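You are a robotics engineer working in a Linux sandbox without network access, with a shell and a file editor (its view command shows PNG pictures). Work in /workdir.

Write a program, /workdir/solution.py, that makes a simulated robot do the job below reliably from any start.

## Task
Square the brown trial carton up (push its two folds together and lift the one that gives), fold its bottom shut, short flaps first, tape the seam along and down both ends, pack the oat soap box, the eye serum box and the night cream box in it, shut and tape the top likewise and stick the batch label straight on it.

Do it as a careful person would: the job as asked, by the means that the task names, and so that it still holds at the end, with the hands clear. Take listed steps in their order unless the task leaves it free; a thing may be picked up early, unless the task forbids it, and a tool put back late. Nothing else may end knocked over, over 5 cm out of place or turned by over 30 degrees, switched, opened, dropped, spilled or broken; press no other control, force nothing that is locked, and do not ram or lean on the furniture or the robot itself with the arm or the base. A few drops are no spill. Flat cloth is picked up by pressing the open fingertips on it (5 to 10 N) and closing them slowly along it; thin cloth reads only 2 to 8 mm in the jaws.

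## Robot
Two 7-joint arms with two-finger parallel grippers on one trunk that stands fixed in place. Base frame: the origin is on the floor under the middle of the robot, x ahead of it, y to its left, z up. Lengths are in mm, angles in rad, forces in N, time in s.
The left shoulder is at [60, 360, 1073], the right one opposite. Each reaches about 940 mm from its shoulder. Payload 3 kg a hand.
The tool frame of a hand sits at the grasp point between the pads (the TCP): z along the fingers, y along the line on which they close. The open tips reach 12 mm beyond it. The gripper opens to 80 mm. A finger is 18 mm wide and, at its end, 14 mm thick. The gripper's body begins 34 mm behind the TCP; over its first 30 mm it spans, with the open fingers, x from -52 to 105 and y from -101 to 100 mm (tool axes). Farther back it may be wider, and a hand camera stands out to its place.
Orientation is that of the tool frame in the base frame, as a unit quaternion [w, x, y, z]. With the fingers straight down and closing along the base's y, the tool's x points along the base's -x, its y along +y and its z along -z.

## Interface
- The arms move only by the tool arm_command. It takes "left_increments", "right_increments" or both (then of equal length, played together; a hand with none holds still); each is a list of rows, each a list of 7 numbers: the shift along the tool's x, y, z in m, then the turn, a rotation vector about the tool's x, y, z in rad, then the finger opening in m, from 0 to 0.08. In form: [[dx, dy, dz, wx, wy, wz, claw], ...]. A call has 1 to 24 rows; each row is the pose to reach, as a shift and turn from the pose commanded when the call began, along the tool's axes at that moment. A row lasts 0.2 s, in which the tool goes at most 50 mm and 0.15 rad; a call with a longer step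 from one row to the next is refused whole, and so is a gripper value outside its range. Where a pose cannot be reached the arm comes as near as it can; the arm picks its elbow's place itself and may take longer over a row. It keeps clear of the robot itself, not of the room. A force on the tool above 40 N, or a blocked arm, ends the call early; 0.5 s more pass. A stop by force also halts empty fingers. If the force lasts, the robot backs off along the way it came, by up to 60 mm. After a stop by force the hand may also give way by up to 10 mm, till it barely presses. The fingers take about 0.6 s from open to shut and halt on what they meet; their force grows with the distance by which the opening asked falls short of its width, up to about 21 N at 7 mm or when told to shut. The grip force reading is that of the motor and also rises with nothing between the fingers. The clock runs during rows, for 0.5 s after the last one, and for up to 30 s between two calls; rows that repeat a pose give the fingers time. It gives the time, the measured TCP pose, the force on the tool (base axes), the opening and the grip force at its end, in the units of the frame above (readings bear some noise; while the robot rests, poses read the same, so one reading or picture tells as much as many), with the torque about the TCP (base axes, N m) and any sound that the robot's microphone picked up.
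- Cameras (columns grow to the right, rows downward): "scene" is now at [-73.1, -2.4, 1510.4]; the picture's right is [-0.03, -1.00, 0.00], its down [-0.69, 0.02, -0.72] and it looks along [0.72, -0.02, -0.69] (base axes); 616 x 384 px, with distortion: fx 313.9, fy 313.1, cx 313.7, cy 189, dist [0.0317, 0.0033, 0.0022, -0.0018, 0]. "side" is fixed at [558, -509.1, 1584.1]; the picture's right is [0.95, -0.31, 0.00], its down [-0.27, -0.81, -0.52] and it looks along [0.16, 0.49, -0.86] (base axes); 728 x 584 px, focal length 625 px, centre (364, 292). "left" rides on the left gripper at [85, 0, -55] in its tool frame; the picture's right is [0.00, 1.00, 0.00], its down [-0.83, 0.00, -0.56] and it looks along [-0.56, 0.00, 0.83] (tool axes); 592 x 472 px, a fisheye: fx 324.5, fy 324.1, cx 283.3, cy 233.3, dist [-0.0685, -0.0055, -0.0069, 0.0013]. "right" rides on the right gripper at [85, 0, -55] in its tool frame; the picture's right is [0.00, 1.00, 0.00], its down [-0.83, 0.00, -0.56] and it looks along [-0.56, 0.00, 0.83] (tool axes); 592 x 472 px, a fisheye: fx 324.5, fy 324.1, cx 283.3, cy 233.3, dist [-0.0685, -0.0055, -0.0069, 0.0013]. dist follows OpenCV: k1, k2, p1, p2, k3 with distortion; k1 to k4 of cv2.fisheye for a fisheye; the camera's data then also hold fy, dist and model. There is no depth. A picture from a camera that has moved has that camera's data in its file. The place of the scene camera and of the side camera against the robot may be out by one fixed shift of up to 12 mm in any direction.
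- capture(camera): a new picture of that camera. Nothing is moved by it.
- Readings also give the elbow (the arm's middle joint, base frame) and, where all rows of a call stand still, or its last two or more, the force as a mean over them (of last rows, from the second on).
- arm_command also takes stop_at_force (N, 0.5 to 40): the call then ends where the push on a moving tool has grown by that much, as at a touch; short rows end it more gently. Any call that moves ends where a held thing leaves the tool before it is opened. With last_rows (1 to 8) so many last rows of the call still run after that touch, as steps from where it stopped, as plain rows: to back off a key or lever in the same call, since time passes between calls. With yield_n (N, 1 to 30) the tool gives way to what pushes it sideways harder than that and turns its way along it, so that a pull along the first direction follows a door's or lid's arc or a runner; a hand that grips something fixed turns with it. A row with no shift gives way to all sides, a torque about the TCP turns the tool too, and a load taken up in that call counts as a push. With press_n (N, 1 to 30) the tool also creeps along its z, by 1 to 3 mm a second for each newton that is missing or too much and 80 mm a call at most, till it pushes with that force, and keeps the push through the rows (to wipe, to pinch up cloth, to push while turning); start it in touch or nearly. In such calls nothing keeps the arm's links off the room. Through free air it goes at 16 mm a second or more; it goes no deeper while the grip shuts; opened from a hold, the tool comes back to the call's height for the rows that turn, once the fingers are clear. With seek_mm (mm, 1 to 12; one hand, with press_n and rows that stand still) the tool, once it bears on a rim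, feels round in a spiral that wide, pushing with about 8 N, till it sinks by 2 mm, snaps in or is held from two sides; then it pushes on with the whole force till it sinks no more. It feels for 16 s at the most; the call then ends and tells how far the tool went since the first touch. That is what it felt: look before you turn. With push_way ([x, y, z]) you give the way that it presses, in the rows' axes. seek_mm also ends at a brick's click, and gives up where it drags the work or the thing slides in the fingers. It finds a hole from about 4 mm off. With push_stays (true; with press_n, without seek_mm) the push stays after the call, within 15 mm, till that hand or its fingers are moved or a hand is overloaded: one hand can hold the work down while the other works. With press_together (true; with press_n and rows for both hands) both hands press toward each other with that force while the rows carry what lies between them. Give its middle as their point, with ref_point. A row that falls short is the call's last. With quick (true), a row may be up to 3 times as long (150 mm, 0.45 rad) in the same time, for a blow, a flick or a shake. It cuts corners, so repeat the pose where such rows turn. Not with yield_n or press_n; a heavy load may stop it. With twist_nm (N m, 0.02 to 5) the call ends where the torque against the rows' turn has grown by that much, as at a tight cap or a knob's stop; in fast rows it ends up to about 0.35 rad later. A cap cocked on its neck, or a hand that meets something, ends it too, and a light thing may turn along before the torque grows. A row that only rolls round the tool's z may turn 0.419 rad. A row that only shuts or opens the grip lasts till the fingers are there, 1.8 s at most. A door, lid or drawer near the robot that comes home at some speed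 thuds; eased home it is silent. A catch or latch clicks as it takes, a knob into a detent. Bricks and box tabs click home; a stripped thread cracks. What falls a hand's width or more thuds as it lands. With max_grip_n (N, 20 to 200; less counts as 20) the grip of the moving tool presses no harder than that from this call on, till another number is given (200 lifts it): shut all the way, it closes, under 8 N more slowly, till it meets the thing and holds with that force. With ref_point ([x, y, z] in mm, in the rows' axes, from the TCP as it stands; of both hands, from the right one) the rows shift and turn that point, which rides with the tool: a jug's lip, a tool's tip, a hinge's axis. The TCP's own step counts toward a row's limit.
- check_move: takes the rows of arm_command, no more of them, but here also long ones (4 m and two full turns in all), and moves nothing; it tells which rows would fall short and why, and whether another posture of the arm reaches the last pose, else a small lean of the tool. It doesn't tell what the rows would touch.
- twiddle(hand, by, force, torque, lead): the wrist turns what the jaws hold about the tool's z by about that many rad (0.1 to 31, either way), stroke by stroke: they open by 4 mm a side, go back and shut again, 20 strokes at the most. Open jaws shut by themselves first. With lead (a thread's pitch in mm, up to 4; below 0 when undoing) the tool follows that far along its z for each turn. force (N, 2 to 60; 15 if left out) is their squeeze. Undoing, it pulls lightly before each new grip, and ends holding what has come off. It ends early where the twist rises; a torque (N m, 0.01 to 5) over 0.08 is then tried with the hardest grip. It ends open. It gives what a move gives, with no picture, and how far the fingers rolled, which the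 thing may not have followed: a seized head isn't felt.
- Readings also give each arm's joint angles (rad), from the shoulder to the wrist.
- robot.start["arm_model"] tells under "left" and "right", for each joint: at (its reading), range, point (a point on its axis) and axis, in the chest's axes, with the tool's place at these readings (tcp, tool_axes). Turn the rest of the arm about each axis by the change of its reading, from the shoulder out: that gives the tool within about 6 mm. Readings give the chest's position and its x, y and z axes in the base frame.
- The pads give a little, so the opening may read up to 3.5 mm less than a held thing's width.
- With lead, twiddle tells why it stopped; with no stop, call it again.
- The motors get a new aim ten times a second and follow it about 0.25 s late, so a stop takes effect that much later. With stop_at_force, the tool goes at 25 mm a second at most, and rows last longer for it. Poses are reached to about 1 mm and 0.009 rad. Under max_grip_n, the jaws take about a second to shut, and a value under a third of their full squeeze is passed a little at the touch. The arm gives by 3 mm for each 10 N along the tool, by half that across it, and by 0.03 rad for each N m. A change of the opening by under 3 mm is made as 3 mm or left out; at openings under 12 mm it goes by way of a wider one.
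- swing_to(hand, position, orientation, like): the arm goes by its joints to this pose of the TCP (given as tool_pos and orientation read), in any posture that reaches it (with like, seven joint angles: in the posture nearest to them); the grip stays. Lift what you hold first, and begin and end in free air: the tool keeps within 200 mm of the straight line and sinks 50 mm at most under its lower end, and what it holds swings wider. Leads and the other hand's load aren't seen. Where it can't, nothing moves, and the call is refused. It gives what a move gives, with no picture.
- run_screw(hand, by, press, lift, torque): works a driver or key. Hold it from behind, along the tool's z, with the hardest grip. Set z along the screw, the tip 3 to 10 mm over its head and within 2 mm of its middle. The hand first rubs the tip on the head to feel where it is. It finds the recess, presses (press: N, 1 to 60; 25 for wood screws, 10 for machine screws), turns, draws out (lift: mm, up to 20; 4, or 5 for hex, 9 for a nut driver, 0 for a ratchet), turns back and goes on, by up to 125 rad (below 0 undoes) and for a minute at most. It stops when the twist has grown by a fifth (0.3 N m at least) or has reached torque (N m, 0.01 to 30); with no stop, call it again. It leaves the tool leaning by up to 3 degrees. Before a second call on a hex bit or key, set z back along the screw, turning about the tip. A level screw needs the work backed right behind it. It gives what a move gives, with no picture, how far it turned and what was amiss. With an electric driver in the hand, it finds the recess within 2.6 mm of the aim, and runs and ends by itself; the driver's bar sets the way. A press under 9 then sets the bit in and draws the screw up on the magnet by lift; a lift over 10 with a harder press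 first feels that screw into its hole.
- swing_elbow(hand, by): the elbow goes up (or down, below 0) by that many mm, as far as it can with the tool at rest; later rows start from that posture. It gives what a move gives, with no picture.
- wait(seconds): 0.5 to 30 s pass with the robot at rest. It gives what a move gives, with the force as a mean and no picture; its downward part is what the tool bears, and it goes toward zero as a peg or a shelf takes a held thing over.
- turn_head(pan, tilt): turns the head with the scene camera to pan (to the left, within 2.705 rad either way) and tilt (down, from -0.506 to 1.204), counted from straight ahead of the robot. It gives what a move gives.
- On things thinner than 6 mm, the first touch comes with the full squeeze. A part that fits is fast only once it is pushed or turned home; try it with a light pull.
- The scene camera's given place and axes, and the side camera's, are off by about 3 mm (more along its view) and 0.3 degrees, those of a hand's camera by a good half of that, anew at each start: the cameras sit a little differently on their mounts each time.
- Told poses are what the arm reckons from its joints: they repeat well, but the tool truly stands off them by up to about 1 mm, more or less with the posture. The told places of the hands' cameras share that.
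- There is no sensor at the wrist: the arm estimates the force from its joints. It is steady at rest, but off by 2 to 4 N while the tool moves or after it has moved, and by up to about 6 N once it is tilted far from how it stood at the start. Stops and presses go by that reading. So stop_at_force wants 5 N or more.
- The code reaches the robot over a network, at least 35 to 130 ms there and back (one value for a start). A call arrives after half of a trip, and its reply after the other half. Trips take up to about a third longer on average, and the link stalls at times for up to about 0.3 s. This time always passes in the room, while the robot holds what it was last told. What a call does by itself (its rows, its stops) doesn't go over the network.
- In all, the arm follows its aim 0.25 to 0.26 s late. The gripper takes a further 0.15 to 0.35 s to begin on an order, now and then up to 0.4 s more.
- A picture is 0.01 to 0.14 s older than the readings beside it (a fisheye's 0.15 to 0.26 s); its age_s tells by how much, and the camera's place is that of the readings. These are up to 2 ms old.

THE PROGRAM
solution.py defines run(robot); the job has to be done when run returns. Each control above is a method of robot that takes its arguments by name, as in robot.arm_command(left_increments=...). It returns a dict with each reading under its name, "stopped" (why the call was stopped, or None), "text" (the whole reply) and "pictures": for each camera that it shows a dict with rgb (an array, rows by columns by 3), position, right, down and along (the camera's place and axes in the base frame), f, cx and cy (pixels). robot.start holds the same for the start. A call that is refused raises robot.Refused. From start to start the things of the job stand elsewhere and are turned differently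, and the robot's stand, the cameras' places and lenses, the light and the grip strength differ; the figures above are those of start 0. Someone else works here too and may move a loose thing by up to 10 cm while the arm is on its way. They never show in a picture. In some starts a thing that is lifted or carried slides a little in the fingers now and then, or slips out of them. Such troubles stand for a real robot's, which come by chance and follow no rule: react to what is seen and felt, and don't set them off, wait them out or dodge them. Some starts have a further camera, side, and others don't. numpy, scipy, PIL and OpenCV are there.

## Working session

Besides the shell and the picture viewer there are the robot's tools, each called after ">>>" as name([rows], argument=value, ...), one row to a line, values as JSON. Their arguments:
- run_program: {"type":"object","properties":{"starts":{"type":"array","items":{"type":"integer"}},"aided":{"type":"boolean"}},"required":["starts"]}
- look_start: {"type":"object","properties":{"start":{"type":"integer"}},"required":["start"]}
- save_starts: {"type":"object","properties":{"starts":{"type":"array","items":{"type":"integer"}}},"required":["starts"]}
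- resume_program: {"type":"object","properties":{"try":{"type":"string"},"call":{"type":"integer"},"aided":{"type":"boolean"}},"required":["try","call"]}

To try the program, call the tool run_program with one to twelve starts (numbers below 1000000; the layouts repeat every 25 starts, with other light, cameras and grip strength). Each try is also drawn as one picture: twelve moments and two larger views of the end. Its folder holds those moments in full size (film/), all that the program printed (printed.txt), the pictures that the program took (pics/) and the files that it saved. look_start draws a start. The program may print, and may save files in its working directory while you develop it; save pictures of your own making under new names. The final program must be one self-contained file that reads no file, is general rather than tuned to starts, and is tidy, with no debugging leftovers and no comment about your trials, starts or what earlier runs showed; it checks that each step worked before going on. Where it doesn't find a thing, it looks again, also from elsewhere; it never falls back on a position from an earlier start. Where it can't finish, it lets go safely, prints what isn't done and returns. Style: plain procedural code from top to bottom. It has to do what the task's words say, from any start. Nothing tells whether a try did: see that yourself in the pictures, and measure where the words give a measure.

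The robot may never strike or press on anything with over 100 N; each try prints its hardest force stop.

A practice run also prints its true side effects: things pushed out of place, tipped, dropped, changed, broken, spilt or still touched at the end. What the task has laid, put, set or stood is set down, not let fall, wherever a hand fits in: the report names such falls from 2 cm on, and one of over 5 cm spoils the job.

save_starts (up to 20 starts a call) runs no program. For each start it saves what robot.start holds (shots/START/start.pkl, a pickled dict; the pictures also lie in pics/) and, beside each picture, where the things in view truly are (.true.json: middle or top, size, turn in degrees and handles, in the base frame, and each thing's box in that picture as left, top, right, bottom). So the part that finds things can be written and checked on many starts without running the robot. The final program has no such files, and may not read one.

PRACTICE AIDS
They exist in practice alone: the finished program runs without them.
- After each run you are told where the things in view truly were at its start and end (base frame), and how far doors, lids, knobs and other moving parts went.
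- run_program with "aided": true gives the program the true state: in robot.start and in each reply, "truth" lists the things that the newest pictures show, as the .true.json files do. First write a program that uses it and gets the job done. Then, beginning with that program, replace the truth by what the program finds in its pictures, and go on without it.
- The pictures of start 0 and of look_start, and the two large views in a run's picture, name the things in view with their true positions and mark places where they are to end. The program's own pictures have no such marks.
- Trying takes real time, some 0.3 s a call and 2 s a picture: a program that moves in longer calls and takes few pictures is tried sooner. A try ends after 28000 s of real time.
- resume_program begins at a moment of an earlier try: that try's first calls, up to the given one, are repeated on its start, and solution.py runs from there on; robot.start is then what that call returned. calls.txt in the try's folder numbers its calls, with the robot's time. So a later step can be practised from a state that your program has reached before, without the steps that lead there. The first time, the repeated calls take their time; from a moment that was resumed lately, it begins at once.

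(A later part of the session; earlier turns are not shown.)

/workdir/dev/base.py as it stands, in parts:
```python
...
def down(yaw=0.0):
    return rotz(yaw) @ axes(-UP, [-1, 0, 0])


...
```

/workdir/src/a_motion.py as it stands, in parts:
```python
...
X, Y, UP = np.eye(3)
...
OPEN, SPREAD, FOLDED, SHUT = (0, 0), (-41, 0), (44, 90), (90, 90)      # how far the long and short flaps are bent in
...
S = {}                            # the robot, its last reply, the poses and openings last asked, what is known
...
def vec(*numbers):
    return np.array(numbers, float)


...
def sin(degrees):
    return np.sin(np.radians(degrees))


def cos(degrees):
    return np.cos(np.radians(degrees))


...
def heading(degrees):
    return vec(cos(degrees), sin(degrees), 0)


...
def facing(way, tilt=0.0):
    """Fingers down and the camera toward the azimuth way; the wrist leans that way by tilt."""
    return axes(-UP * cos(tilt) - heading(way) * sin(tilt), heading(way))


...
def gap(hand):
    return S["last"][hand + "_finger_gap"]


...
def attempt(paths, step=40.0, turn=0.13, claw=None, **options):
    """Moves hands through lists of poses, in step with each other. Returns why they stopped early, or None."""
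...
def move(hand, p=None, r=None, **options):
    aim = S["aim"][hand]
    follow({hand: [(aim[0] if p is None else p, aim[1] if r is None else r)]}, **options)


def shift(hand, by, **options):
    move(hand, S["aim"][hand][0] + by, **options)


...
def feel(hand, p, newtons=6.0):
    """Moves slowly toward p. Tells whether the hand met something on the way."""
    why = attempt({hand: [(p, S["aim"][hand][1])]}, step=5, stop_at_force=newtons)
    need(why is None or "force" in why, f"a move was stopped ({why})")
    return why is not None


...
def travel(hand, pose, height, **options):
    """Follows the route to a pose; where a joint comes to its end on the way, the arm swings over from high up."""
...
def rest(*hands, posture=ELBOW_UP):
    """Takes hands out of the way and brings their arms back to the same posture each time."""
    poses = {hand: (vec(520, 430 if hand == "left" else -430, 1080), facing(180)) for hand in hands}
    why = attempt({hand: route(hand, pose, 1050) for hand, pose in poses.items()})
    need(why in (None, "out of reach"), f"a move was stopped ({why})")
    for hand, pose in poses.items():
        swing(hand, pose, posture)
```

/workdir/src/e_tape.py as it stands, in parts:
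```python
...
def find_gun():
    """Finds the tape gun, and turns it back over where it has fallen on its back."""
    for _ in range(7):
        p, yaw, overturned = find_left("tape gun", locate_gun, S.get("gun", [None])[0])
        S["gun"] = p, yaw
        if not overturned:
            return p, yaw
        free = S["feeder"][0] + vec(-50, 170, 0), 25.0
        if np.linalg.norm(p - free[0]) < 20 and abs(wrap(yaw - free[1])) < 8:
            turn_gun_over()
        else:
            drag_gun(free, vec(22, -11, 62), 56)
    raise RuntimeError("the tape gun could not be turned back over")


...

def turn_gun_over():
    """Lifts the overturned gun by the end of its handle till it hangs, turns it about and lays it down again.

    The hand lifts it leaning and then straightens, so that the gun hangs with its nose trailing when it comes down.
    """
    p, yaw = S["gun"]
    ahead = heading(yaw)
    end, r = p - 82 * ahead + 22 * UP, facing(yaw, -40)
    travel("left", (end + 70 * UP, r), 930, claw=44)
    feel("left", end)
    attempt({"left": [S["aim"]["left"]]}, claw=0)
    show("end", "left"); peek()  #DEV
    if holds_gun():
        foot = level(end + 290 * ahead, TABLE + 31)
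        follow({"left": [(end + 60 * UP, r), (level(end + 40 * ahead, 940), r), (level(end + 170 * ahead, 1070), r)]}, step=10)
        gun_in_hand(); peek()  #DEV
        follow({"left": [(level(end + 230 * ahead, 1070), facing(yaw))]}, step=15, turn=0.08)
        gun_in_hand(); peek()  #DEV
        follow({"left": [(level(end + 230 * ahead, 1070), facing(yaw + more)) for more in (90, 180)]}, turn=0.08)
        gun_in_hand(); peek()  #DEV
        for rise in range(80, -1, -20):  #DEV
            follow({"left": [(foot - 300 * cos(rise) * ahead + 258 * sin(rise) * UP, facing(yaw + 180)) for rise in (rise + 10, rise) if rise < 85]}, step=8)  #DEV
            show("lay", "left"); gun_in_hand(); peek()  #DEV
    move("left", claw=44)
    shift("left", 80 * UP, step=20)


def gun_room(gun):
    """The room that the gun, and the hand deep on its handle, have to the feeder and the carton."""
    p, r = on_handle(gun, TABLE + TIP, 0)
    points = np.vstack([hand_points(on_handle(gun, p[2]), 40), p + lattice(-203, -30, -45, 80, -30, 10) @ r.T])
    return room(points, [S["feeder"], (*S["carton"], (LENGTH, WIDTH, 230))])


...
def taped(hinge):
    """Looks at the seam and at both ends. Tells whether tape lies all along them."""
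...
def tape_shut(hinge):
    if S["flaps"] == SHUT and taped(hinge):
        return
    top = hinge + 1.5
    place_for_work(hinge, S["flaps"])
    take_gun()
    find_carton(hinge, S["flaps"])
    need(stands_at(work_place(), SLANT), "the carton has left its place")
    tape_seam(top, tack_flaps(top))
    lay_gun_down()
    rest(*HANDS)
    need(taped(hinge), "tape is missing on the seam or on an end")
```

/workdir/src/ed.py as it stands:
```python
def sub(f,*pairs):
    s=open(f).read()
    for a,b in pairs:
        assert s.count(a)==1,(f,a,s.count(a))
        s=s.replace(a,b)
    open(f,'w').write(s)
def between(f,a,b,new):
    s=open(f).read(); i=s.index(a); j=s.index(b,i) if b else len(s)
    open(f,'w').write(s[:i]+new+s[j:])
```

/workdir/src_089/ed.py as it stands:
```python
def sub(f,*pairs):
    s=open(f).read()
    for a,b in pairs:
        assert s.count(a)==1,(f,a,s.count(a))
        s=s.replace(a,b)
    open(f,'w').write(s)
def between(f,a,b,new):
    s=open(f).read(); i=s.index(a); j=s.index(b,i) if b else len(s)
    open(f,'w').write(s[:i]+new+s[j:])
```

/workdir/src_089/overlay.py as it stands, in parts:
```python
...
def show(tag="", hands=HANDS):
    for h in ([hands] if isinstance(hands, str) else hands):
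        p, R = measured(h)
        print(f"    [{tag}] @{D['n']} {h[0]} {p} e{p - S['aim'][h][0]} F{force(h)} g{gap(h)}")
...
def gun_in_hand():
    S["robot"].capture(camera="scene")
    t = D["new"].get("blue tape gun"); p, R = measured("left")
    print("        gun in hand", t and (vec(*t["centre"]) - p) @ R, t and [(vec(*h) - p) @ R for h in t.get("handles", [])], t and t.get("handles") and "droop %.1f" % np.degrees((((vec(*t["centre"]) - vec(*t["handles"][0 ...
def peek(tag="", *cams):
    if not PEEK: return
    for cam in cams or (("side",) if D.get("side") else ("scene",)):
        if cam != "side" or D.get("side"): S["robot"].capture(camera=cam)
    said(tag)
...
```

View /workdir/runs/091_start210/film.png

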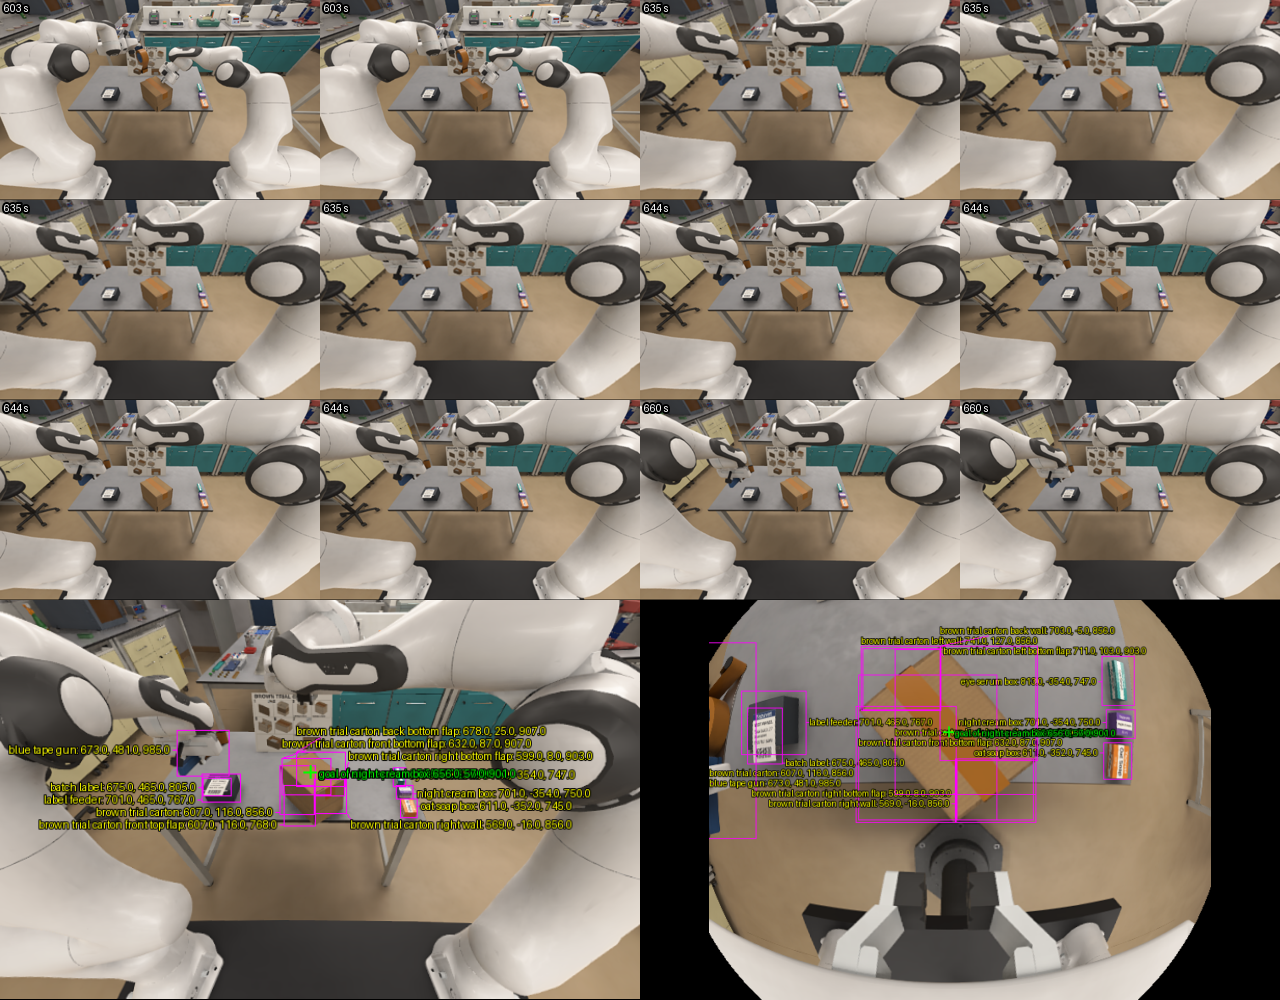

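```bash
cd /workdir/src; cat > /tmp/e3.py <<'E'
exec(open('/workdir/src/ed.py').read())
sub('e_tape.py',('''    if S["flaps"] == SHUT and taped(hinge):
        return
''','''    if S["flaps"] == SHUT:
        find_gun()
        rest("left")
        if taped(hinge):
            return
'''))
E
python3 /tmp/e3.py; ./mk.py dev '
STRICT=True
gun = S["gun"] = free_place(S["gun home"])
high = [drawn_in("left", (level(p, 1200), r)) for p, r in (S["aim"]["left"], gun_ready()[1])]
follow({"left": [*high, *gun_ready()[::-1], on_handle(gun, 915)]}, step=30, turn=0.1)
attempt({"left": [on_handle(gun, 880)]}, step=15, claw=27)
pause(1); gun_in_hand(); print(true("blue tape gun"))
attempt({"left": [on_handle(gun, 900)]}, claw=0)
stand_back(); mark("fallen"); S["robot"].capture(camera="scene"); print(true("blue tape gun"))
' 089_start210 'lay_gun_down'
```

```text
resume 089_start210 call 272
```

>>> resume_program(try="089_start210", call=272, aided=true)

```text
start 210: the program ran to its end; ended at 632 s after 14 calls; force stops 0; side effects: none; picture: runs/092_start210/film.png
truly, at the start (base frame, mm): oat soap box middle [820.0, -60.0, 745.0], turned -92.0 degrees; brown trial carton inside top [690.0, 255.0, 808.0], turned -90.0 degrees; eye serum box middle [759.0, -195.0, 747.0], turned -42.0 degrees; night cream box middle [643.0, -265.0, 750.0], turned -14.0 degrees; batch label middle [675.0, 465.0, 805.0], turned -90.0 degrees; brown trial carton left bottom flap middle [650.0, 290.0, 738.0], turned to 0.0 degrees (shut 90.0, open 0.0); label feeder middle [701.0, 465.0, 767.0], turned -90.0 degrees; brown trial carton front bottom flap middle [646.0, 255.0, 732.0], turned to 0.0 degrees (shut 90.0, open 0.0); brown trial carton left wall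 middle [735.0, 290.0, 738.0], turned to 2.0 degrees (shut 90.0, open 0.0); brown trial carton left top flap middle [820.0, 290.0, 738.0], turned to 0.0 degrees (shut 90.0, open 0.0); brown trial carton back bottom flap middle [646.0, 105.0, 741.0], turned to 0.0 degrees (shut 90.0, open 0.0); brown trial carton front top flap middle [824.0, 255.0, 732.0], turned to 0.0 degrees (shut 90.0, open 0.0); brown trial carton back wall middle [735.0, 105.0, 741.0], turned to 178.0 degrees (shut 90.0, open 0.0); brown trial carton right bottom flap middle [650.0, 70.0, 734.0], turned to -0.0 degrees (shut 90.0, open 0.0); blue tape gun middle [764.0, 619.0, 759.0], turned 10.0 degrees; brown trial carton right wall middle [735.0, 70.0, 734.0], turned to 2.0 degrees (shut 90.0, open 0.0)
truly, at the end (base frame, mm): brown trial carton middle [607.0, 116.0, 856.0], turned -140.0 degrees; oat soap box middle [611.0, -352.0, 745.0], turned -180.0 degrees; brown trial carton inside top [656.0, 57.0, 901.0], turned -140.0 degrees; eye serum box middle [813.0, -354.0, 747.0], turned -179.0 degrees; night cream box middle [701.0, -354.0, 750.0], turned -90.0 degrees; batch label middle [675.0, 465.0, 805.0], turned -90.0 degrees; label feeder middle [701.0, 465.0, 767.0], turned -90.0 degrees; brown trial carton front bottom flap middle [632.0, 87.0, 907.0], turned to 90.2 degrees (shut 90.0, open 0.0); brown trial carton left bottom flap middle [711.0, 103.0, 903.0], turned to 90.1 degrees (shut 90.0, open 0.0); brown trial carton left wall middle [741.0, 127.0, 856.0], turned to 88.6 degrees (shut 90.0, open 0.0)
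truly, parts that move: brown trial carton left bottom flap turns from 90 (shut) to 0 (open) degrees: 0 at the start, 0 to 90.1 on the way, 90.1 at the end; brown trial carton front bottom flap turns from 90 (shut) to 0 (open) degrees: 0 at the start, 0 to 90.2 on the way, 90.2 at the end; brown trial carton left wall turns from 90 (shut) to 0 (open) degrees: 2 at the start, 2 to 88.6 on the way, 88.6 at the end; brown trial carton left top flap turns from 90 (shut) to 0 (open) degrees: 0 at the start, 0 to 0 on the way, 0 at the end; brown trial carton back bottom flap turns from 90 (shut) to 0 (open) degrees: 0 at the start, 0 to 90.3 on the way, 90.3 at the end; brown trial carton front top flap turns from 90 (shut) to 0 (open) degrees: 0 at the start, 0 to 0 on the way, 0 at the end; brown trial carton back wall turns from 90 (shut) to 0 (open) degrees: 178 at the start, 91.4 to 178 on the way, 91.4 at the end; brown trial carton right bottom flap turns from 90 (shut) to 0 (open) degrees: -0 at the start, -0 to 90.1 on the way, 90.1 at the end
None
END @286 t=631.4 real=29
```

```bash
cd /workdir; cat runs/092_start210/log.txt | cut -c1-250; tail -12 runs/092_start210/joints.txt | cut -c1-70
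```

```text
   ** 275 heard: thud
        gun in hand [ 17.8   9.8 121.7] [array([ 93.7, -47.3, 118.1])] droop 2.6
([714.0, 653.0, 757.0], 58.0, 176)
None
END @286 t=631.4 real=29
273 arm_command [ 690.5  397.8 1081. ] [-16  42  -1  61  37 116  44] [
274 arm_command [718.3 643.5 915.9] [-19  36  -6  92   7  45 -17] [ 29
275 arm_command [717.9 644.  879.8] [-19  39  -6  93   8  41 -18] [ 30
276 wait [717.8 644.  880. ] [-19  39  -6  93   8  41 -18] [ 305  452 
278 arm_command [717.7 644.1 900.1] [-19  37  -6  93   8  43 -18] [ 29
279 arm_command [717.7 644.  900.1] [-19  37  -6  93   8  43 -18] [ 29
280 arm_command [ 718.5  643.6 1009.6] [-18  29  -7  89   6  55 -16] [
281 arm_command [ 718.4  643.6 1009.5] [-18  29  -7  89   6  55 -16] [
282 arm_command [ 718.5  643.6 1009.4] [-18  29  -7  89   6  55 -16] [
283 arm_command [ 520.5  429.7 1080.3] [ -8 -14   0 133   0  61  -8] [
284 swing_to [ 520.5  429.9 1080.1] [ -8 -14   0 133   0  61  -8] [  6
285 swing_to [ 520.5  429.8 1080.2] [ -8 -14   0 133   0  61  -8] [  6
```

View /workdir/runs/092_start210/film.png

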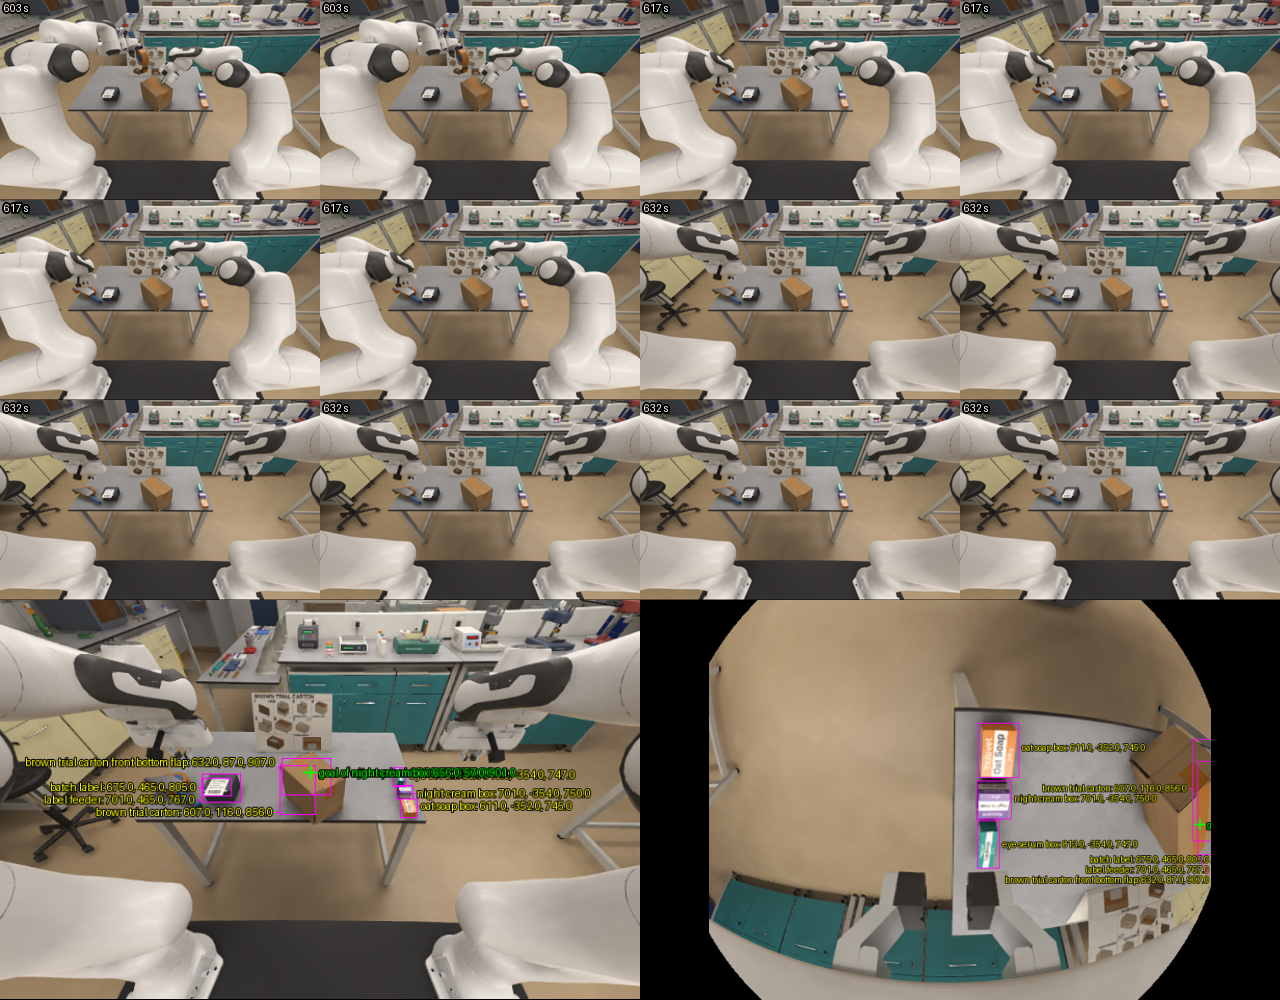

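```bash
cd /workdir/runs/092_start210; ls film pics; python3 -c "
from PIL import Image
import glob
f=sorted(glob.glob('film/*.png')); p=sorted(glob.glob('pics/*scene.png'))
ims=[Image.open(x).convert('RGB') for x in (f[2],f[-1],p[-2],p[-1])]
print([i.size for i in ims])
im=Image.new('RGB',(1280,800))
for k,i in enumerate(ims): im.paste(i.resize((640,400)),(640*(k%2),400*(k//2)))
im.save('/tmp/a.png')"
```

```text
film:
00_603s.png
01_603s.png
02_617s.png
03_617s.png
04_617s.png
05_617s.png
06_632s.png
07_632s.png
08_632s.png
09_632s.png
10_632s.png
11_632s.png

pics:
324_scene.json
324_scene.png
333_scene.json
333_scene.png
[(640, 400), (640, 400), (616, 384), (616, 384)]
```

View /tmp/a.png

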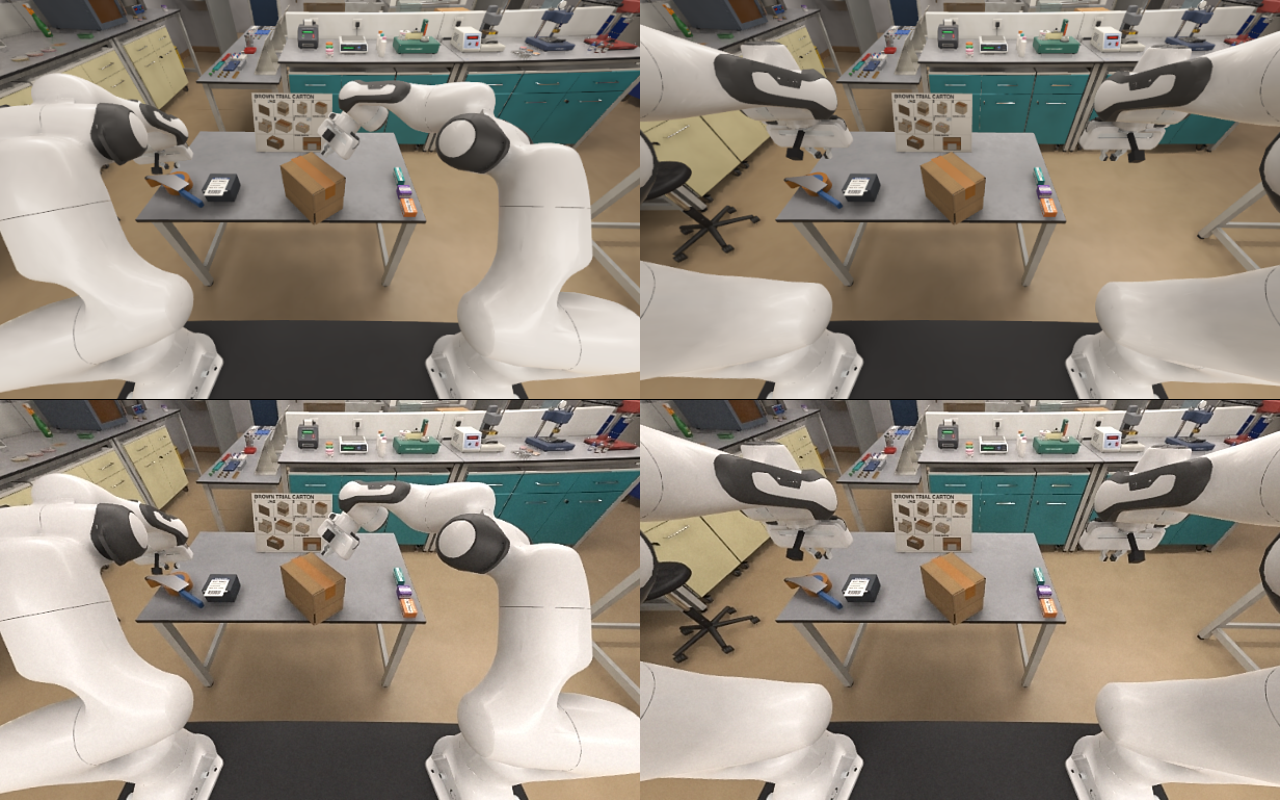

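```bash
cd /workdir/src; ./mk.py dev 'STRICT=True; find_label(); print(find_gun()); peek()' 092_start210 'fallen'
```

```text
resume 092_start210 call 285
```

>>> resume_program(try="092_start210", call=285, aided=true)

```text
start 210: the program ran to its end; ended at 690 s after 28 calls; force stops 0; side effects: tc gun is still touched; picture: runs/093_start210/film.png
truly, at the start (base frame, mm): oat soap box middle [820.0, -60.0, 745.0], turned -92.0 degrees; brown trial carton inside top [690.0, 255.0, 808.0], turned -90.0 degrees; eye serum box middle [759.0, -195.0, 747.0], turned -42.0 degrees; night cream box middle [643.0, -265.0, 750.0], turned -14.0 degrees; batch label middle [675.0, 465.0, 805.0], turned -90.0 degrees; brown trial carton left bottom flap middle [650.0, 290.0, 738.0], turned to 0.0 degrees (shut 90.0, open 0.0); label feeder middle [701.0, 465.0, 767.0], turned -90.0 degrees; brown trial carton front bottom flap middle [646.0, 255.0, 732.0], turned to 0.0 degrees (shut 90.0, open 0.0); brown trial carton left wall middle [735.0, 290.0, 738.0], turned to 2.0 degrees (shut 90.0, open 0.0); brown trial carton left top flap middle [820.0, 290.0, 738.0], turned to 0.0 degrees (shut 90.0, open 0.0); brown trial carton back bottom flap middle [646.0, 105.0, 741.0], turned to 0.0 degrees (shut 90.0, open 0.0); brown trial carton front top flap middle [824.0, 255.0, 732.0], turned to 0.0 degrees (shut 90.0, open 0.0); brown trial carton back wall middle [735.0, 105.0, 741.0], turned to 178.0 degrees (shut 90.0, open 0.0); brown trial carton right bottom flap middle [650.0, 70.0, 734.0], turned to -0.0 degrees (shut 90.0, open 0.0); blue tape gun middle [764.0, 619.0, 759.0], turned 10.0 degrees; brown trial carton right wall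 middle [735.0, 70.0, 734.0], turned to 2.0 degrees (shut 90.0, open 0.0)
truly, at the end (base frame, mm): brown trial carton middle [607.0, 116.0, 856.0], turned -140.0 degrees; oat soap box middle [611.0, -352.0, 745.0], turned -180.0 degrees; brown trial carton inside top [656.0, 57.0, 901.0], turned -140.0 degrees; eye serum box middle [813.0, -354.0, 747.0], turned -179.0 degrees; night cream box middle [701.0, -354.0, 750.0], turned -90.0 degrees; batch label middle [675.0, 465.0, 805.0], turned -90.0 degrees; blue tape gun middle [802.0, 701.0, 941.0], turned 26.0 degrees; label feeder middle [701.0, 465.0, 767.0], turned -90.0 degrees
truly, parts that move: brown trial carton left bottom flap turns from 90 (shut) to 0 (open) degrees: 0 at the start, 0 to 90.1 on the way, 90.1 at the end; brown trial carton front bottom flap turns from 90 (shut) to 0 (open) degrees: 0 at the start, 0 to 90.2 on the way, 90.2 at the end; brown trial carton left wall turns from 90 (shut) to 0 (open) degrees: 2 at the start, 2 to 88.6 on the way, 88.6 at the end; brown trial carton left top flap turns from 90 (shut) to 0 (open) degrees: 0 at the start, 0 to 0 on the way, 0 at the end; brown trial carton back bottom flap turns from 90 (shut) to 0 (open) degrees: 0 at the start, 0 to 90.3 on the way, 90.3 at the end; brown trial carton front top flap turns from 90 (shut) to 0 (open) degrees: 0 at the start, 0 to 0.1 on the way, 0.1 at the end; brown trial carton back wall turns from 90 (shut) to 0 (open) degrees: 178 at the start, 91.4 to 178 on the way, 91.4 at the end; brown trial carton right bottom flap turns from 90 (shut) to 0 (open) degrees: -0 at the start, -0 to 90.1 on the way, 90.1 at the end

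END @313 t=690.4 real=65
```

```bash
cd /workdir; cat runs/093_start210/log.txt | cut -c1-250; tail -12 runs/093_start210/joints.txt | cut -c1-70;  ls runs/093_start210/pics
```

```text
    white [669.5 465.5   0.1] 0.97 ([675.0, 465.0, 805.0], -90.0, 0)
    gun [665.5 622.   56.8] 0.94 True ([706.0, 655.0, 757.0], 57.0, 176)
    [nip] @294 l [687.4 633.9 791.4] e[ 0.6 -0.5 -0.6] F[-0.2 -1.3  0.2] g59.7
    gun [638.6 636.9  26.4] 0.95 True ([690.0, 645.0, 757.0], 27.0, 176)
   !! 302 ['left hand out of reach, approached as far as the arm can: row 4 (row 4: joint 6 at its end (1 is at the shoulder); short by 8.0 mm and 0.0 rad)']
   !! 303 ["left hand out of reach, approached as far as the arm can: row 5 (row 5: the arm can't take that pose from this posture; short by 6.0 mm and 0.0 rad)"]
    [end] @307 l [565.6 600.3 752.4] e[ 0.4 -0.1  0.4] F[-2.1 -1.2  1.5] g22.0
    T  @308  | C [607.0, 116.0, 856.0] y-140 t90 | inside [656.0, 57.0, 901.0] y-140 tNone
        gun in hand [ 37.   17.2 125.7] [array([ 7.5,  0.1, 37. ])] droop 54.5
    T  @312  | C [607.0, 116.0, 856.0] y-140 t90 | inside [656.0, 57.0, 901.0] y-140 tNone
   !! 313 ['left hand out of reach, approached as far as the arm can: row 9 (row 9: the arm is stretched; short by 4.0 mm and 0.035 rad)']
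DEV EXC 313     ~~~~~~^^^^^^^^^^^^^^^^^^^^^^^^^^^^^^^^^^^^^^^^^^^^^^^^^^^^^^^^^^^^^^^^^^^^^^^^^^^^^^^
  File "solution.py", line 226, in follow
    need(why is None, f"a move was stopped ({why})")
    ~~~~^^^^^^^^^^^^^^^^^^^^^^^^^^^^^^^^^^^^^^^^^^^^
  File "solution.py", line 171, in need
    raise RuntimeError(trouble)
RuntimeError: a move was stopped (out of reach)

END @313 t=690.4 real=65
298 arm_command [640.9 635.5 979.8] [-22  21  -4 103   1  55 -26] [ 23
299 wait [640.9 635.4 979.7] [-22  21  -4 103   1  55 -26] [ 236  436 
301 arm_command [568.4 601.3 931.7] [   7   16  -41  143  -41  -18 -13
302 arm_command [565.8 600.9 830.2] [ -23   30   -3  143    0  -33 -17
303 arm_command [ 565.9  600.6 1002.1] [  -4    1  -17  147   21   -8 
304 swing_to [ 564.9  600.5 1080.1] [-117   74  106  137 -100   65 -12
305 arm_command [565.2 599.3 821.8] [-109   80   72  135 -137   50 -10
306 arm_command [565.7 600.3 752.2] [-103   81   63  129 -145   46 -10
307 arm_command [565.6 600.3 752.4] [-103   81   63  129 -145   46 -10
309 arm_command [625.7 630.  966.5] [-105   69   86  126 -111   50 -11
310 arm_command [ 717.5  676.  1069.5] [ -91   68   90  103  -97   55 
313 arm_command [ 766.5  701.2 1069.8] [ -48   71   84   35  -75   99 
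337_left.json
337_left.png
340_left.json
340_left.png
349_left.json
349_left.png
358_side.json
358_side.png
361_scene.json
361_scene.png
362_side.json
362_side.png
```

```bash
cd /workdir/src; cat > /tmp/e4.py <<'E'
exec(open('/workdir/src/ed.py').read())
sub('e_tape.py',('vec(-50, 170, 0), 25.0','vec(-55, 180, 0), 20.0'))
between('e_tape.py','def turn_gun_over','def gun_room','''def turn_gun_over():
    """Lifts the overturned gun by the end of its handle till it hangs, turns it about and lays it down again.

    The fingers then point ahead, so that the nose trails as it comes down.
    """
    p, yaw = S["gun"]
    end = p - 80 * heading(yaw)

    def at(ahead, up, way, tilt=0.0):
        return end + ahead * heading(yaw) + up * UP, facing(yaw + way, tilt)
    travel("left", at(0, 90, 180), 930, claw=44)
    feel("left", at(0, 22, 180)[0])
    attempt({"left": [S["aim"]["left"]]}, claw=19)
    show("end", "left"); peek()  #DEV
    if gap("left") > 20:
        attempt({"left": [at(0, 80, 180), at(40, 210, 180), at(160, 330, 180)]}, step=10)
        gun_in_hand(); peek()  #DEV
        attempt({"left": [at(160, 330, 90), at(160, 330, 0), at(240, 310, 0, -50)]}, step=15, turn=0.08)
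        gun_in_hand(); peek()  #DEV
        for rise in range(80, -1, -20):  #DEV
            attempt({"left": [at(310 - 300 * cos(rise), 32 + 258 * sin(rise), 0, -50 * sin(rise) ** 2) for rise in (rise + 10, rise) if rise < 85]}, step=8)  #DEV
            show("lay", "left"); gun_in_hand(); peek()  #DEV
    move("left", claw=44)
    shift("left", 80 * UP, step=20)


''')
E
python3 /tmp/e4.py; ./mk.py dev 'STRICT=True; find_label(); print(find_gun()); peek()' 092_start210 'fallen'
```

```text
resume 092_start210 call 285
```

>>> resume_program(try="092_start210", call=285, aided=true)

```text
start 210: the program ran to its end; ended at 714 s after 50 calls; force stops 0; side effects: none; picture: runs/094_start210/film.png
truly, at the start (base frame, mm): oat soap box middle [820.0, -60.0, 745.0], turned -92.0 degrees; brown trial carton inside top [690.0, 255.0, 808.0], turned -90.0 degrees; eye serum box middle [759.0, -195.0, 747.0], turned -42.0 degrees; night cream box middle [643.0, -265.0, 750.0], turned -14.0 degrees; batch label middle [675.0, 465.0, 805.0], turned -90.0 degrees; brown trial carton left bottom flap middle [650.0, 290.0, 738.0], turned to 0.0 degrees (shut 90.0, open 0.0); label feeder middle [701.0, 465.0, 767.0], turned -90.0 degrees; brown trial carton front bottom flap middle [646.0, 255.0, 732.0], turned to 0.0 degrees (shut 90.0, open 0.0); brown trial carton left wall middle [735.0, 290.0, 738.0], turned to 2.0 degrees (shut 90.0, open 0.0); brown trial carton left top flap middle [820.0, 290.0, 738.0], turned to 0.0 degrees (shut 90.0, open 0.0); brown trial carton back bottom flap middle [646.0, 105.0, 741.0], turned to 0.0 degrees (shut 90.0, open 0.0); brown trial carton front top flap middle [824.0, 255.0, 732.0], turned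 to 0.0 degrees (shut 90.0, open 0.0); brown trial carton back wall middle [735.0, 105.0, 741.0], turned to 178.0 degrees (shut 90.0, open 0.0); brown trial carton right bottom flap middle [650.0, 70.0, 734.0], turned to -0.0 degrees (shut 90.0, open 0.0); blue tape gun middle [764.0, 619.0, 759.0], turned 10.0 degrees; brown trial carton right wall middle [735.0, 70.0, 734.0], turned to 2.0 degrees (shut 90.0, open 0.0)
truly, at the end (base frame, mm): brown trial carton middle [607.0, 116.0, 856.0], turned -140.0 degrees; oat soap box middle [611.0, -352.0, 745.0], turned -180.0 degrees; brown trial carton inside top [656.0, 57.0, 901.0], turned -140.0 degrees; eye serum box middle [813.0, -354.0, 747.0], turned -179.0 degrees; night cream box middle [701.0, -354.0, 750.0], turned -90.0 degrees; batch label middle [675.0, 465.0, 805.0], turned -90.0 degrees; blue tape gun middle [695.0, 688.0, 759.0], turned 21.0 degrees; label feeder middle [701.0, 465.0, 767.0], turned -90.0 degrees
truly, parts that move: brown trial carton left bottom flap turns from 90 (shut) to 0 (open) degrees: 0 at the start, 0 to 90.1 on the way, 90.1 at the end; brown trial carton front bottom flap turns from 90 (shut) to 0 (open) degrees: 0 at the start, 0 to 90.2 on the way, 90.2 at the end; brown trial carton left wall turns from 90 (shut) to 0 (open) degrees: 2 at the start, 2 to 88.6 on the way, 88.6 at the end; brown trial carton left top flap turns from 90 (shut) to 0 (open) degrees: 0 at the start, 0 to 0 on the way, 0 at the end; brown trial carton back bottom flap turns from 90 (shut) to 0 (open) degrees: 0 at the start, 0 to 90.3 on the way, 90.3 at the end; brown trial carton front top flap turns from 90 (shut) to 0 (open) degrees: 0 at the start, 0 to 0.1 on the way, 0.1 at the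 end; brown trial carton back wall turns from 90 (shut) to 0 (open) degrees: 178 at the start, 178 to 178 on the way, 178 at the end; brown trial carton right bottom flap turns from 90 (shut) to 0 (open) degrees: -0 at the start, -0 to -0 on the way, -0 at the end
    T  @335  | C [607.0, 116.0, 856.0] y-140 t90 | inside [656.0, 57.0, 901.0] y-140 tNone
END @335 t=714.2 real=142
```

```bash
cd /workdir; cat runs/094_start210/log.txt | cut -c1-200 | grep -v "^    T "; tail -22 runs/094_start210/joints.txt | cut -c1-76
```

```text
    white [669.5 465.5   0.1] 0.97 ([675.0, 465.0, 805.0], -90.0, 0)
    gun [664.6 622.5  56.8] 0.94 True ([705.0, 655.0, 757.0], 57.0, 176)
    [nip] @294 l [686.5 634.5 792.4] e[ 0.6 -0.4  0.4] F[-0.2 -1.   0.2] g59.3
    gun [635.  646.5  21. ] 0.94 True ([687.0, 648.0, 757.0], 21.0, 176)
    [end] @303 l [560.9 617.4 751.9] e[ 0.6 -0.5 -0.1] F[ 0.  -0.8  0.6] g22.0
        gun in hand [-44.8 -17.7 127.5] [array([-10.9,  -0.4,  40.4])] droop 53.5
        gun in hand [-69.  -17.6 120.5] [array([-19.1,   0.3,  41.4])] droop 48.6
    [lay] @314 l [ 800.6  710.4 1016.4] e[-0.6  0.2  0.3] F[-2.3 -1.7 -3.2] g22.0
        gun in hand [-68.6 -17.7 120.7] [array([-19.2,  -0.3,  40.7])] droop 49.2
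    [lay] @317 l [710.1 675.1 987.5] e[ 0.3 -0.   2.1] F[ 0.  -0.8  0.9] g22.0
        gun in hand [-12.1 -17.6 139.3] [array([-0.5, -0.2, 45.8])] droop 57.4
    [lay] @320 l [635.5 647.5 929.7] e[0.3 0.9 1.9] F[-0.8 -1.5  0.5] g22.0
        gun in hand [ 72.8 -17.  119.3] [array([26. , -0.2, 38.5])] droop 49.7
    [lay] @323 l [586.6 629.1 851.6] e[0.  1.2 1.4] F[-0.8 -0.6 -0.5] g22.0
        gun in hand [126.6 -17.7  59.8] [array([42.1,  0.6, 21. ])] droop 24.1
    [lay] @326 l [569.5 622.3 763.2] e[-0.2  0.8  1.2] F[ 0.6  0.2 -0.9] g22.0
        gun in hand [140.6 -17.    4.2] [array([47.5,  0.1,  3.6])] droop 0.8
    gun [654.  654.5  21.4] 0.96 False ([695.0, 688.0, 759.0], 21.0, 0)
(array([654. , 654.5, 730. ]), np.float64(21.41048049405074))
END @335 t=714.2 real=142
296 arm_command [660.8 642.4 792. ] [-21  43  -5 100   5  38  -8] [ 314  464
297 arm_command [660.2 642.6 841.7] [-21  37  -5 101   4  42  -8] [ 297  457
298 arm_command [635.9 645.5 979.2] [-23  21  -4 103   2  55 -28] [ 235  440
299 wait [635.9 645.4 979.5] [-23  21  -4 103   2  56 -28] [ 235  440 1337] 
301 arm_command [560.2 618.  819.6] [-21  26  -6 124   5  30 -10] [ 256  446
302 arm_command [561.1 617.6 751.3] [-22  36  -4 122   6  23 -11] [ 290  462
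303 arm_command [560.9 617.4 751.9] [-23  36  -4 122   6  23 -11] [ 290  462
305 arm_command [624.5 642.4 967.8] [-20  21  -7 107   3  53  -7] [ 232  434
306 arm_command [ 709.6  674.5 1059.4] [-21  33  -6  73   4  74  -7] [ 282  
309 arm_command [ 710.5  675.  1059.7] [ -32   34    9   72   -5   74 -110] 
310 arm_command [ 763.9  696.3 1045. ] [ -43   30   20   95  -14   21 -177] 
311 arm_command [ 784.8  704.2 1040.3] [ -39   34   14   97  -18    1 -172] 
314 arm_command [ 800.6  710.4 1016.4] [ -39   39   14   91  -19    3 -172] 
317 arm_command [710.1 675.1 987.5] [ -46   26   19  112  -19    5 -172] [ 2
320 arm_command [635.5 647.5 929.7] [ -51   22   24  121  -15   18 -176] [ 2
323 arm_command [586.6 629.1 851.6] [ -49   26   21  122  -17   28 -175] [ 2
326 arm_command [569.5 622.3 763.2] [ -46   37   17  120  -22   26 -171] [ 2
329 arm_command [569.7 621.4 762.2] [ -45   37   17  119  -22   27 -171] [ 2
330 arm_command [569.2 621.3 842. ] [ -50   27   22  122  -17   35 -175] [ 2
331 arm_command [624.1 642.5 980. ] [-36  20  10 106  -4  54 -51] [ 217  455
332 arm_command [634.9 646.4 980.4] [-32  21   6 103  -3  55 -25] [ 227  454
333 wait [634.8 646.5 980.4] [-32  21   6 103  -3  55 -25] [ 227  454 1338] 
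```

```bash
cd /workdir/src; cat > /tmp/e5.py <<'E'
exec(open('/workdir/src/ed.py').read())
sub('e_tape.py',('vec(-55, 180, 0), 20.0','vec(-55, 182, 0), 24.0'),('end = p - 80 * heading(yaw)','end = p - 73 * heading(yaw)'))
between('e_tape.py','''    show("end", "left"); peek()  #DEV''','''    move("left", claw=44)
    shift("left", 80''','''    lifting = [(0, 80, 180), (40, 210, 180), (160, 330, 180), (160, 330, 90), (160, 330, 0), (230, 305, 0, -45)]
    lowering = [(300 - 295 * cos(rise), 32 + 254 * sin(rise), 0, -45 * sin(rise) ** 2) for rise in range(80, -1, -10)]
    for stop in lifting + lowering:
        if gap("left") > 20:
            attempt({"left": [at(*stop)]}, step=10, turn=0.08)
            show("flip", "left"); gun_in_hand()  #DEV
''')
E
python3 /tmp/e5.py; grep -n "lay_gun_down\|table " ../runs/089_start{0,101,211}/log.txt; ./mk.py dev '
gun = S["gun"] = free_place(S["gun home"])
high = [drawn_in("left", (level(p, 1200), r)) for p, r in (S["aim"]["left"], gun_ready()[1])]
follow({"left": [*high, *gun_ready()[::-1], on_handle(gun, 915)]}, step=30, turn=0.1)
attempt({"left": [on_handle(gun, 880)]}, step=15, claw=27)
attempt({"left": [on_handle(gun, 900)]}, claw=0)
stand_back(); mark("fallen"); go_on(14)
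' 089_start101 'lay_gun_down#1'
```

```text
../runs/089_start0/log.txt:1:STEP 0 find the table @0 t=0
../runs/089_start0/log.txt:2:   table 556.0 -575.0
../runs/089_start0/log.txt:156:> lay_gun_down @264 t=574
../runs/089_start0/log.txt:305:> lay_gun_down @545 t=1224
../runs/089_start101/log.txt:1:STEP 0 find the table @0 t=0
../runs/089_start101/log.txt:2:   table 550.0 -416.0
../runs/089_start101/log.txt:162:> lay_gun_down @275 t=603
../runs/089_start101/log.txt:307:> lay_gun_down @551 t=1244
../runs/089_start211/log.txt:1:STEP 0 find the table @0 t=0
../runs/089_start211/log.txt:2:   table 559.0 -362.0
../runs/089_start211/log.txt:149:> lay_gun_down @259 t=583
../runs/089_start211/log.txt:288:> lay_gun_down @529 t=1217
resume 089_start101 call 551
```

>>> resume_program(try="089_start101", call=551, aided=true)

```text
start 101: the program ran to its end; ended at 1611 s after 188 calls; force stops 0; side effects: none; picture: runs/095_start101/film.png
truly, at the start (base frame, mm): brown trial carton middle [677.0, 213.0, 732.0], turned -71.0 degrees; oat soap box middle [753.0, -102.0, 745.0], turned 145.0 degrees; brown trial carton inside top [635.0, 199.0, 808.0], turned -71.0 degrees; eye serum box middle [587.0, -90.0, 747.0], turned -91.0 degrees; night cream box middle [623.0, -197.0, 750.0], turned 135.0 degrees; batch label middle [651.0, 448.0, 805.0], turned -82.0 degrees; brown trial carton left bottom flap middle [585.0, 220.0, 738.0], turned to 0.0 degrees (shut 90.0, open 0.0); label feeder middle [677.0, 452.0, 767.0], turned -82.0 degrees; brown trial carton back bottom flap middle [641.0, 43.0, 741.0], turned to 0.0 degrees (shut 90.0, open 0.0); brown trial carton left wall middle [666.0, 247.0, 738.0], turned to 2.0 degrees (shut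 90.0, open 0.0); brown trial carton front bottom flap middle [593.0, 185.0, 732.0], turned to 0.0 degrees (shut 90.0, open 0.0); brown trial carton left top flap middle [746.0, 274.0, 738.0], turned to 0.0 degrees (shut 90.0, open 0.0); brown trial carton back wall middle [725.0, 71.0, 741.0], turned to 178.0 degrees (shut 90.0, open 0.0); brown trial carton front top flap middle [761.0, 242.0, 732.0], turned to 0.0 degrees (shut 90.0, open 0.0)
truly, at the end (base frame, mm): brown trial carton middle [783.0, 0.0, 782.0], turned -91.0 degrees; oat soap box middle [674.0, -1.0, 748.0], turned 180.0 degrees; brown trial carton inside top [707.0, 2.0, 738.0], turned -91.0 degrees; eye serum box middle [684.0, -1.0, 786.0], turned 0.0 degrees; night cream box middle [751.0, 0.0, 753.0], turned 90.0 degrees; batch label middle [678.0, 1.0, 835.0], turned 180.0 degrees; label feeder middle [677.0, 452.0, 767.0], turned -82.0 degrees
truly, parts that move: brown trial carton left bottom flap turns from 90 (shut) to 0 (open) degrees: 0 at the start, 0 to 149.6 on the way, 89.7 at the end; brown trial carton back bottom flap turns from 90 (shut) to 0 (open) degrees: 0 at the start, -74.8 to 90.3 on the way, 90 at the end; brown trial carton left wall turns from 90 (shut) to 0 (open) degrees: 2 at the start, 2 to 135 on the way, 88.5 at the end; brown trial carton front bottom flap turns from 90 (shut) to 0 (open) degrees: 0 at the start, -76.1 to 90.3 on the way, 90 at the end; brown trial carton left top flap turns from 90 (shut) to 0 (open) degrees: 0 at the start, 0 to 149.4 on the way, 89.9 at the end; brown trial carton back wall turns from 90 (shut) to 0 (open) degrees: 178 at the start, 45 to 178 on the way, 91.5 at the end; brown trial carton front top flap turns from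 90 (shut) to 0 (open) degrees: 0 at the start, -74.6 to 90.3 on the way, 90.2 at the end; brown trial carton back top flap turns from 90 (shut) to 0 (open) degrees: 0 at the start, -75.2 to 90.3 on the way, 90.2 at the end
The carton is packed, taped and labelled.
END @739 t=1610.6 real=377
```

```bash
cd /workdir; cat runs/095_start101/log.txt | cut -c1-170 | grep -v "^    T \|fit \|white"
```

```text
   ** 554 heard: thud
STEP 14 tape the top @562 t=1272
    gun [652.4 631.6  49. ] 0.89 True ([702.0, 660.0, 758.0], 49.0, 174)
    [nip] @568 l [675.  640.7 792.3] e[-0.1 -0.3  0.3] F[0.9 1.4 0.3] g58.1
    gun [607.6 631.4  24. ] 0.94 True ([663.0, 637.0, 757.0], 24.0, 175)
    [flip] @578 l [541.3 602.  810.4] e[0.4 0.2 0.4] F[ 0.   1.4 -3.8] g22.1
        gun in hand [-123.2  -18.    29.2] [array([-31.1,  -0.8,  12.4])] droop 10.7
    [flip] @580 l [577.3 617.8 939.7] e[-0.1 -0.2 -0.3] F[-0.6  0.6 -3.7] g22.1
        gun in hand [-89.2 -17.8  92.7] [array([-20.4,  -0.2,  30.7])] droop 38.2
    [flip] @582 l [ 686.5  666.6 1059.7] e[-0.6 -0.2 -0.3] F[-0.3  1.5 -5.6] g22.1
        gun in hand [ -5.5 -18.  139.7] [array([ 6.2, -0.3, 46.7])] droop 57.1
    [flip] @584 l [ 687.5  667.1 1059.9] e[ 0.4  0.3 -0.1] F[ 0.4  0.9 -6.3] g22.1
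        gun in hand [ -3.9 -16.9 138.9] [array([ 7.5,  0.5, 45.9])] droop 57.1
    [flip] @586 l [ 687.7  666.7 1059.6] e[ 0.6 -0.1 -0.4] F[ 1.1  0.6 -5. ] g22.1
        gun in hand [ -3.8 -17.1 138.6] [array([ 7.2, -0.4, 45.6])] droop 57.1
    [flip] @588 l [ 750.7  695.2 1034.8] e[-0.3 -0.1 -0.2] F[-0.2 -0.7 -4.2] g22.1
        gun in hand [-89.2 -16.6 119.8] [array([-27.3,   0.8,  50.3])] droop 42.8
    [flip] @590 l [ 768.4  703.2 1016.8] e[0.2 0.3 4.7] F[-1.1  1.3  3.9] g25.4
        gun in hand [-89.6   6.7 113.5] [array([-23.7,   8.1,  45.1])] droop 42.1
    [flip] @592 l [ 723.5  683.2 1006.9] e[0.7 0.5 6.2] F[1.2 0.6 5.4] g26.7
        gun in hand [-57.5  14.6 131.5] [array([-11.8,  11.7,  48. ])] droop 51.3
    [flip] @594 l [679.4 664.2 982.8] e[-0.8  0.4  0.8] F[ 0.4  1.  -0.8] g22.1
        gun in hand [ 13.8 -15.6 146.2] [array([16.3,  0.7, 52.9])] droop 57.3
    [flip] @596 l [642.  645.9 957.8] e[ 0.3 -0.7  1.2] F[ 0.2  1.1 -0.6] g22.1
        gun in hand [ 54.4 -17.2 138.4] [array([29.7,  0.3, 48. ])] droop 55.5
    [flip] @598 l [608.7 631.7 926.3] e[ 0.2 -0.2  1. ] F[-0.4  1.1 -0.8] g22.1
        gun in hand [ 91.5 -15.8 118. ] [array([41.2,  0.8, 38.6])] droop 48.8
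    [flip] @600 l [581.4 620.1 888.9] e[-0.2  0.2 -0.1] F[ 0.4  1.3 -2. ] g22.1
        gun in hand [121.  -16.7  88.1] [array([49.5,  0.8, 27.1])] droop 37.6
    [flip] @602 l [561.6 610.4 848.9] e[-0.1 -0.6  0. ] F[ 1.2  1.3 -0.5] g22.1
        gun in hand [138.9 -17.   56. ] [array([53.5,  0.6, 17. ])] droop 24.2
    [flip] @604 l [548.9 606.  805.7] e[-0.7  0.4 -0.4] F[-0.6  1.1 -0.3] g22.1
        gun in hand [147.  -16.8  24.5] [array([54.6,  0.2,  5.8])] droop 11.9
    [flip] @606 l [545.3 603.4 761.8] e[-0.2 -0.4 -0.2] F[ 0.6  1.6 -2.2] g22.1
        gun in hand [148.3 -16.7   0.4] [array([55.1,  0.9, -1.3])] droop 1.5
    gun [631.7 639.6  25.6] 0.96 False ([674.0, 678.0, 759.0], 25.0, 0)
    tape seen 1.00 min 0.18 med 0.21
    tape seen 1.00 min 0.22 med 0.22
    tape seen 1.00 min 0.18 med 0.19
STEP 15 slide the carton clear @631 t=1388
> slide_by_ends @635 t=1396
    [vice] @642 l [752.3 139.4 822.3] e[3.2 4.2 0.7] F[10.7  7.3  0.2] g70.0
    [vice] @642 r [565.5 -21.6 821.6] e[-2.3 -0.9  0. ] F[-9.9 -6.4  1.6] g70.0
STEP 16 lay the label on @651 t=1450
    [shut] @665 l [600.  441.9 825. ] e[1.9 0.  5. ] F[1.7 0.3 8.8] g1.0
([672.0, -18.0, 905.0], 180.0, 55) [674.1  17.8 951.2]
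    label in hand 69 0.11827573782253521 4.844038484959201
    [laid] @682 l [679.1  48.8 862.5] e[-0.2  0.8  2. ] F[-0.4  3.7  4.2] g0.3
    [away] @689 l [742.8 132.9 946.7] e[-0.4  0.2  0.4] F[-0.8  1.8 -1.7] g12.5
    [away] @689 r [673.8 -41.7 850.3] e[0.3 0.5 7. ] F[-4.4 -1.7 13.6] g36.0
([678.0, 1.0, 835.0], 180.0, 0)
STEP 17 press the label down @693 t=1539
    label 1.3426289767994672 29.116257575430673 -0.3470838346945584
STEP 18 put the tape gun back @723 t=1580
    gun [631.9 639.7  25.6] 0.97 False ([674.0, 678.0, 759.0], 25.0, 0)
    [nip] @729 l [632.5 639.5 778.1] e[ 0.6 -0.2  0.1] F[ 0.2 -0.2  1.4] g21.8
    gun [711.2 598.8  11.4] 0.95 False ([761.0, 625.0, 759.0], 11.0, 0)
STEP 19 take the hands clear @735 t=1601
The carton is packed, taped and labelled.
END @739 t=1610.6 real=377
```

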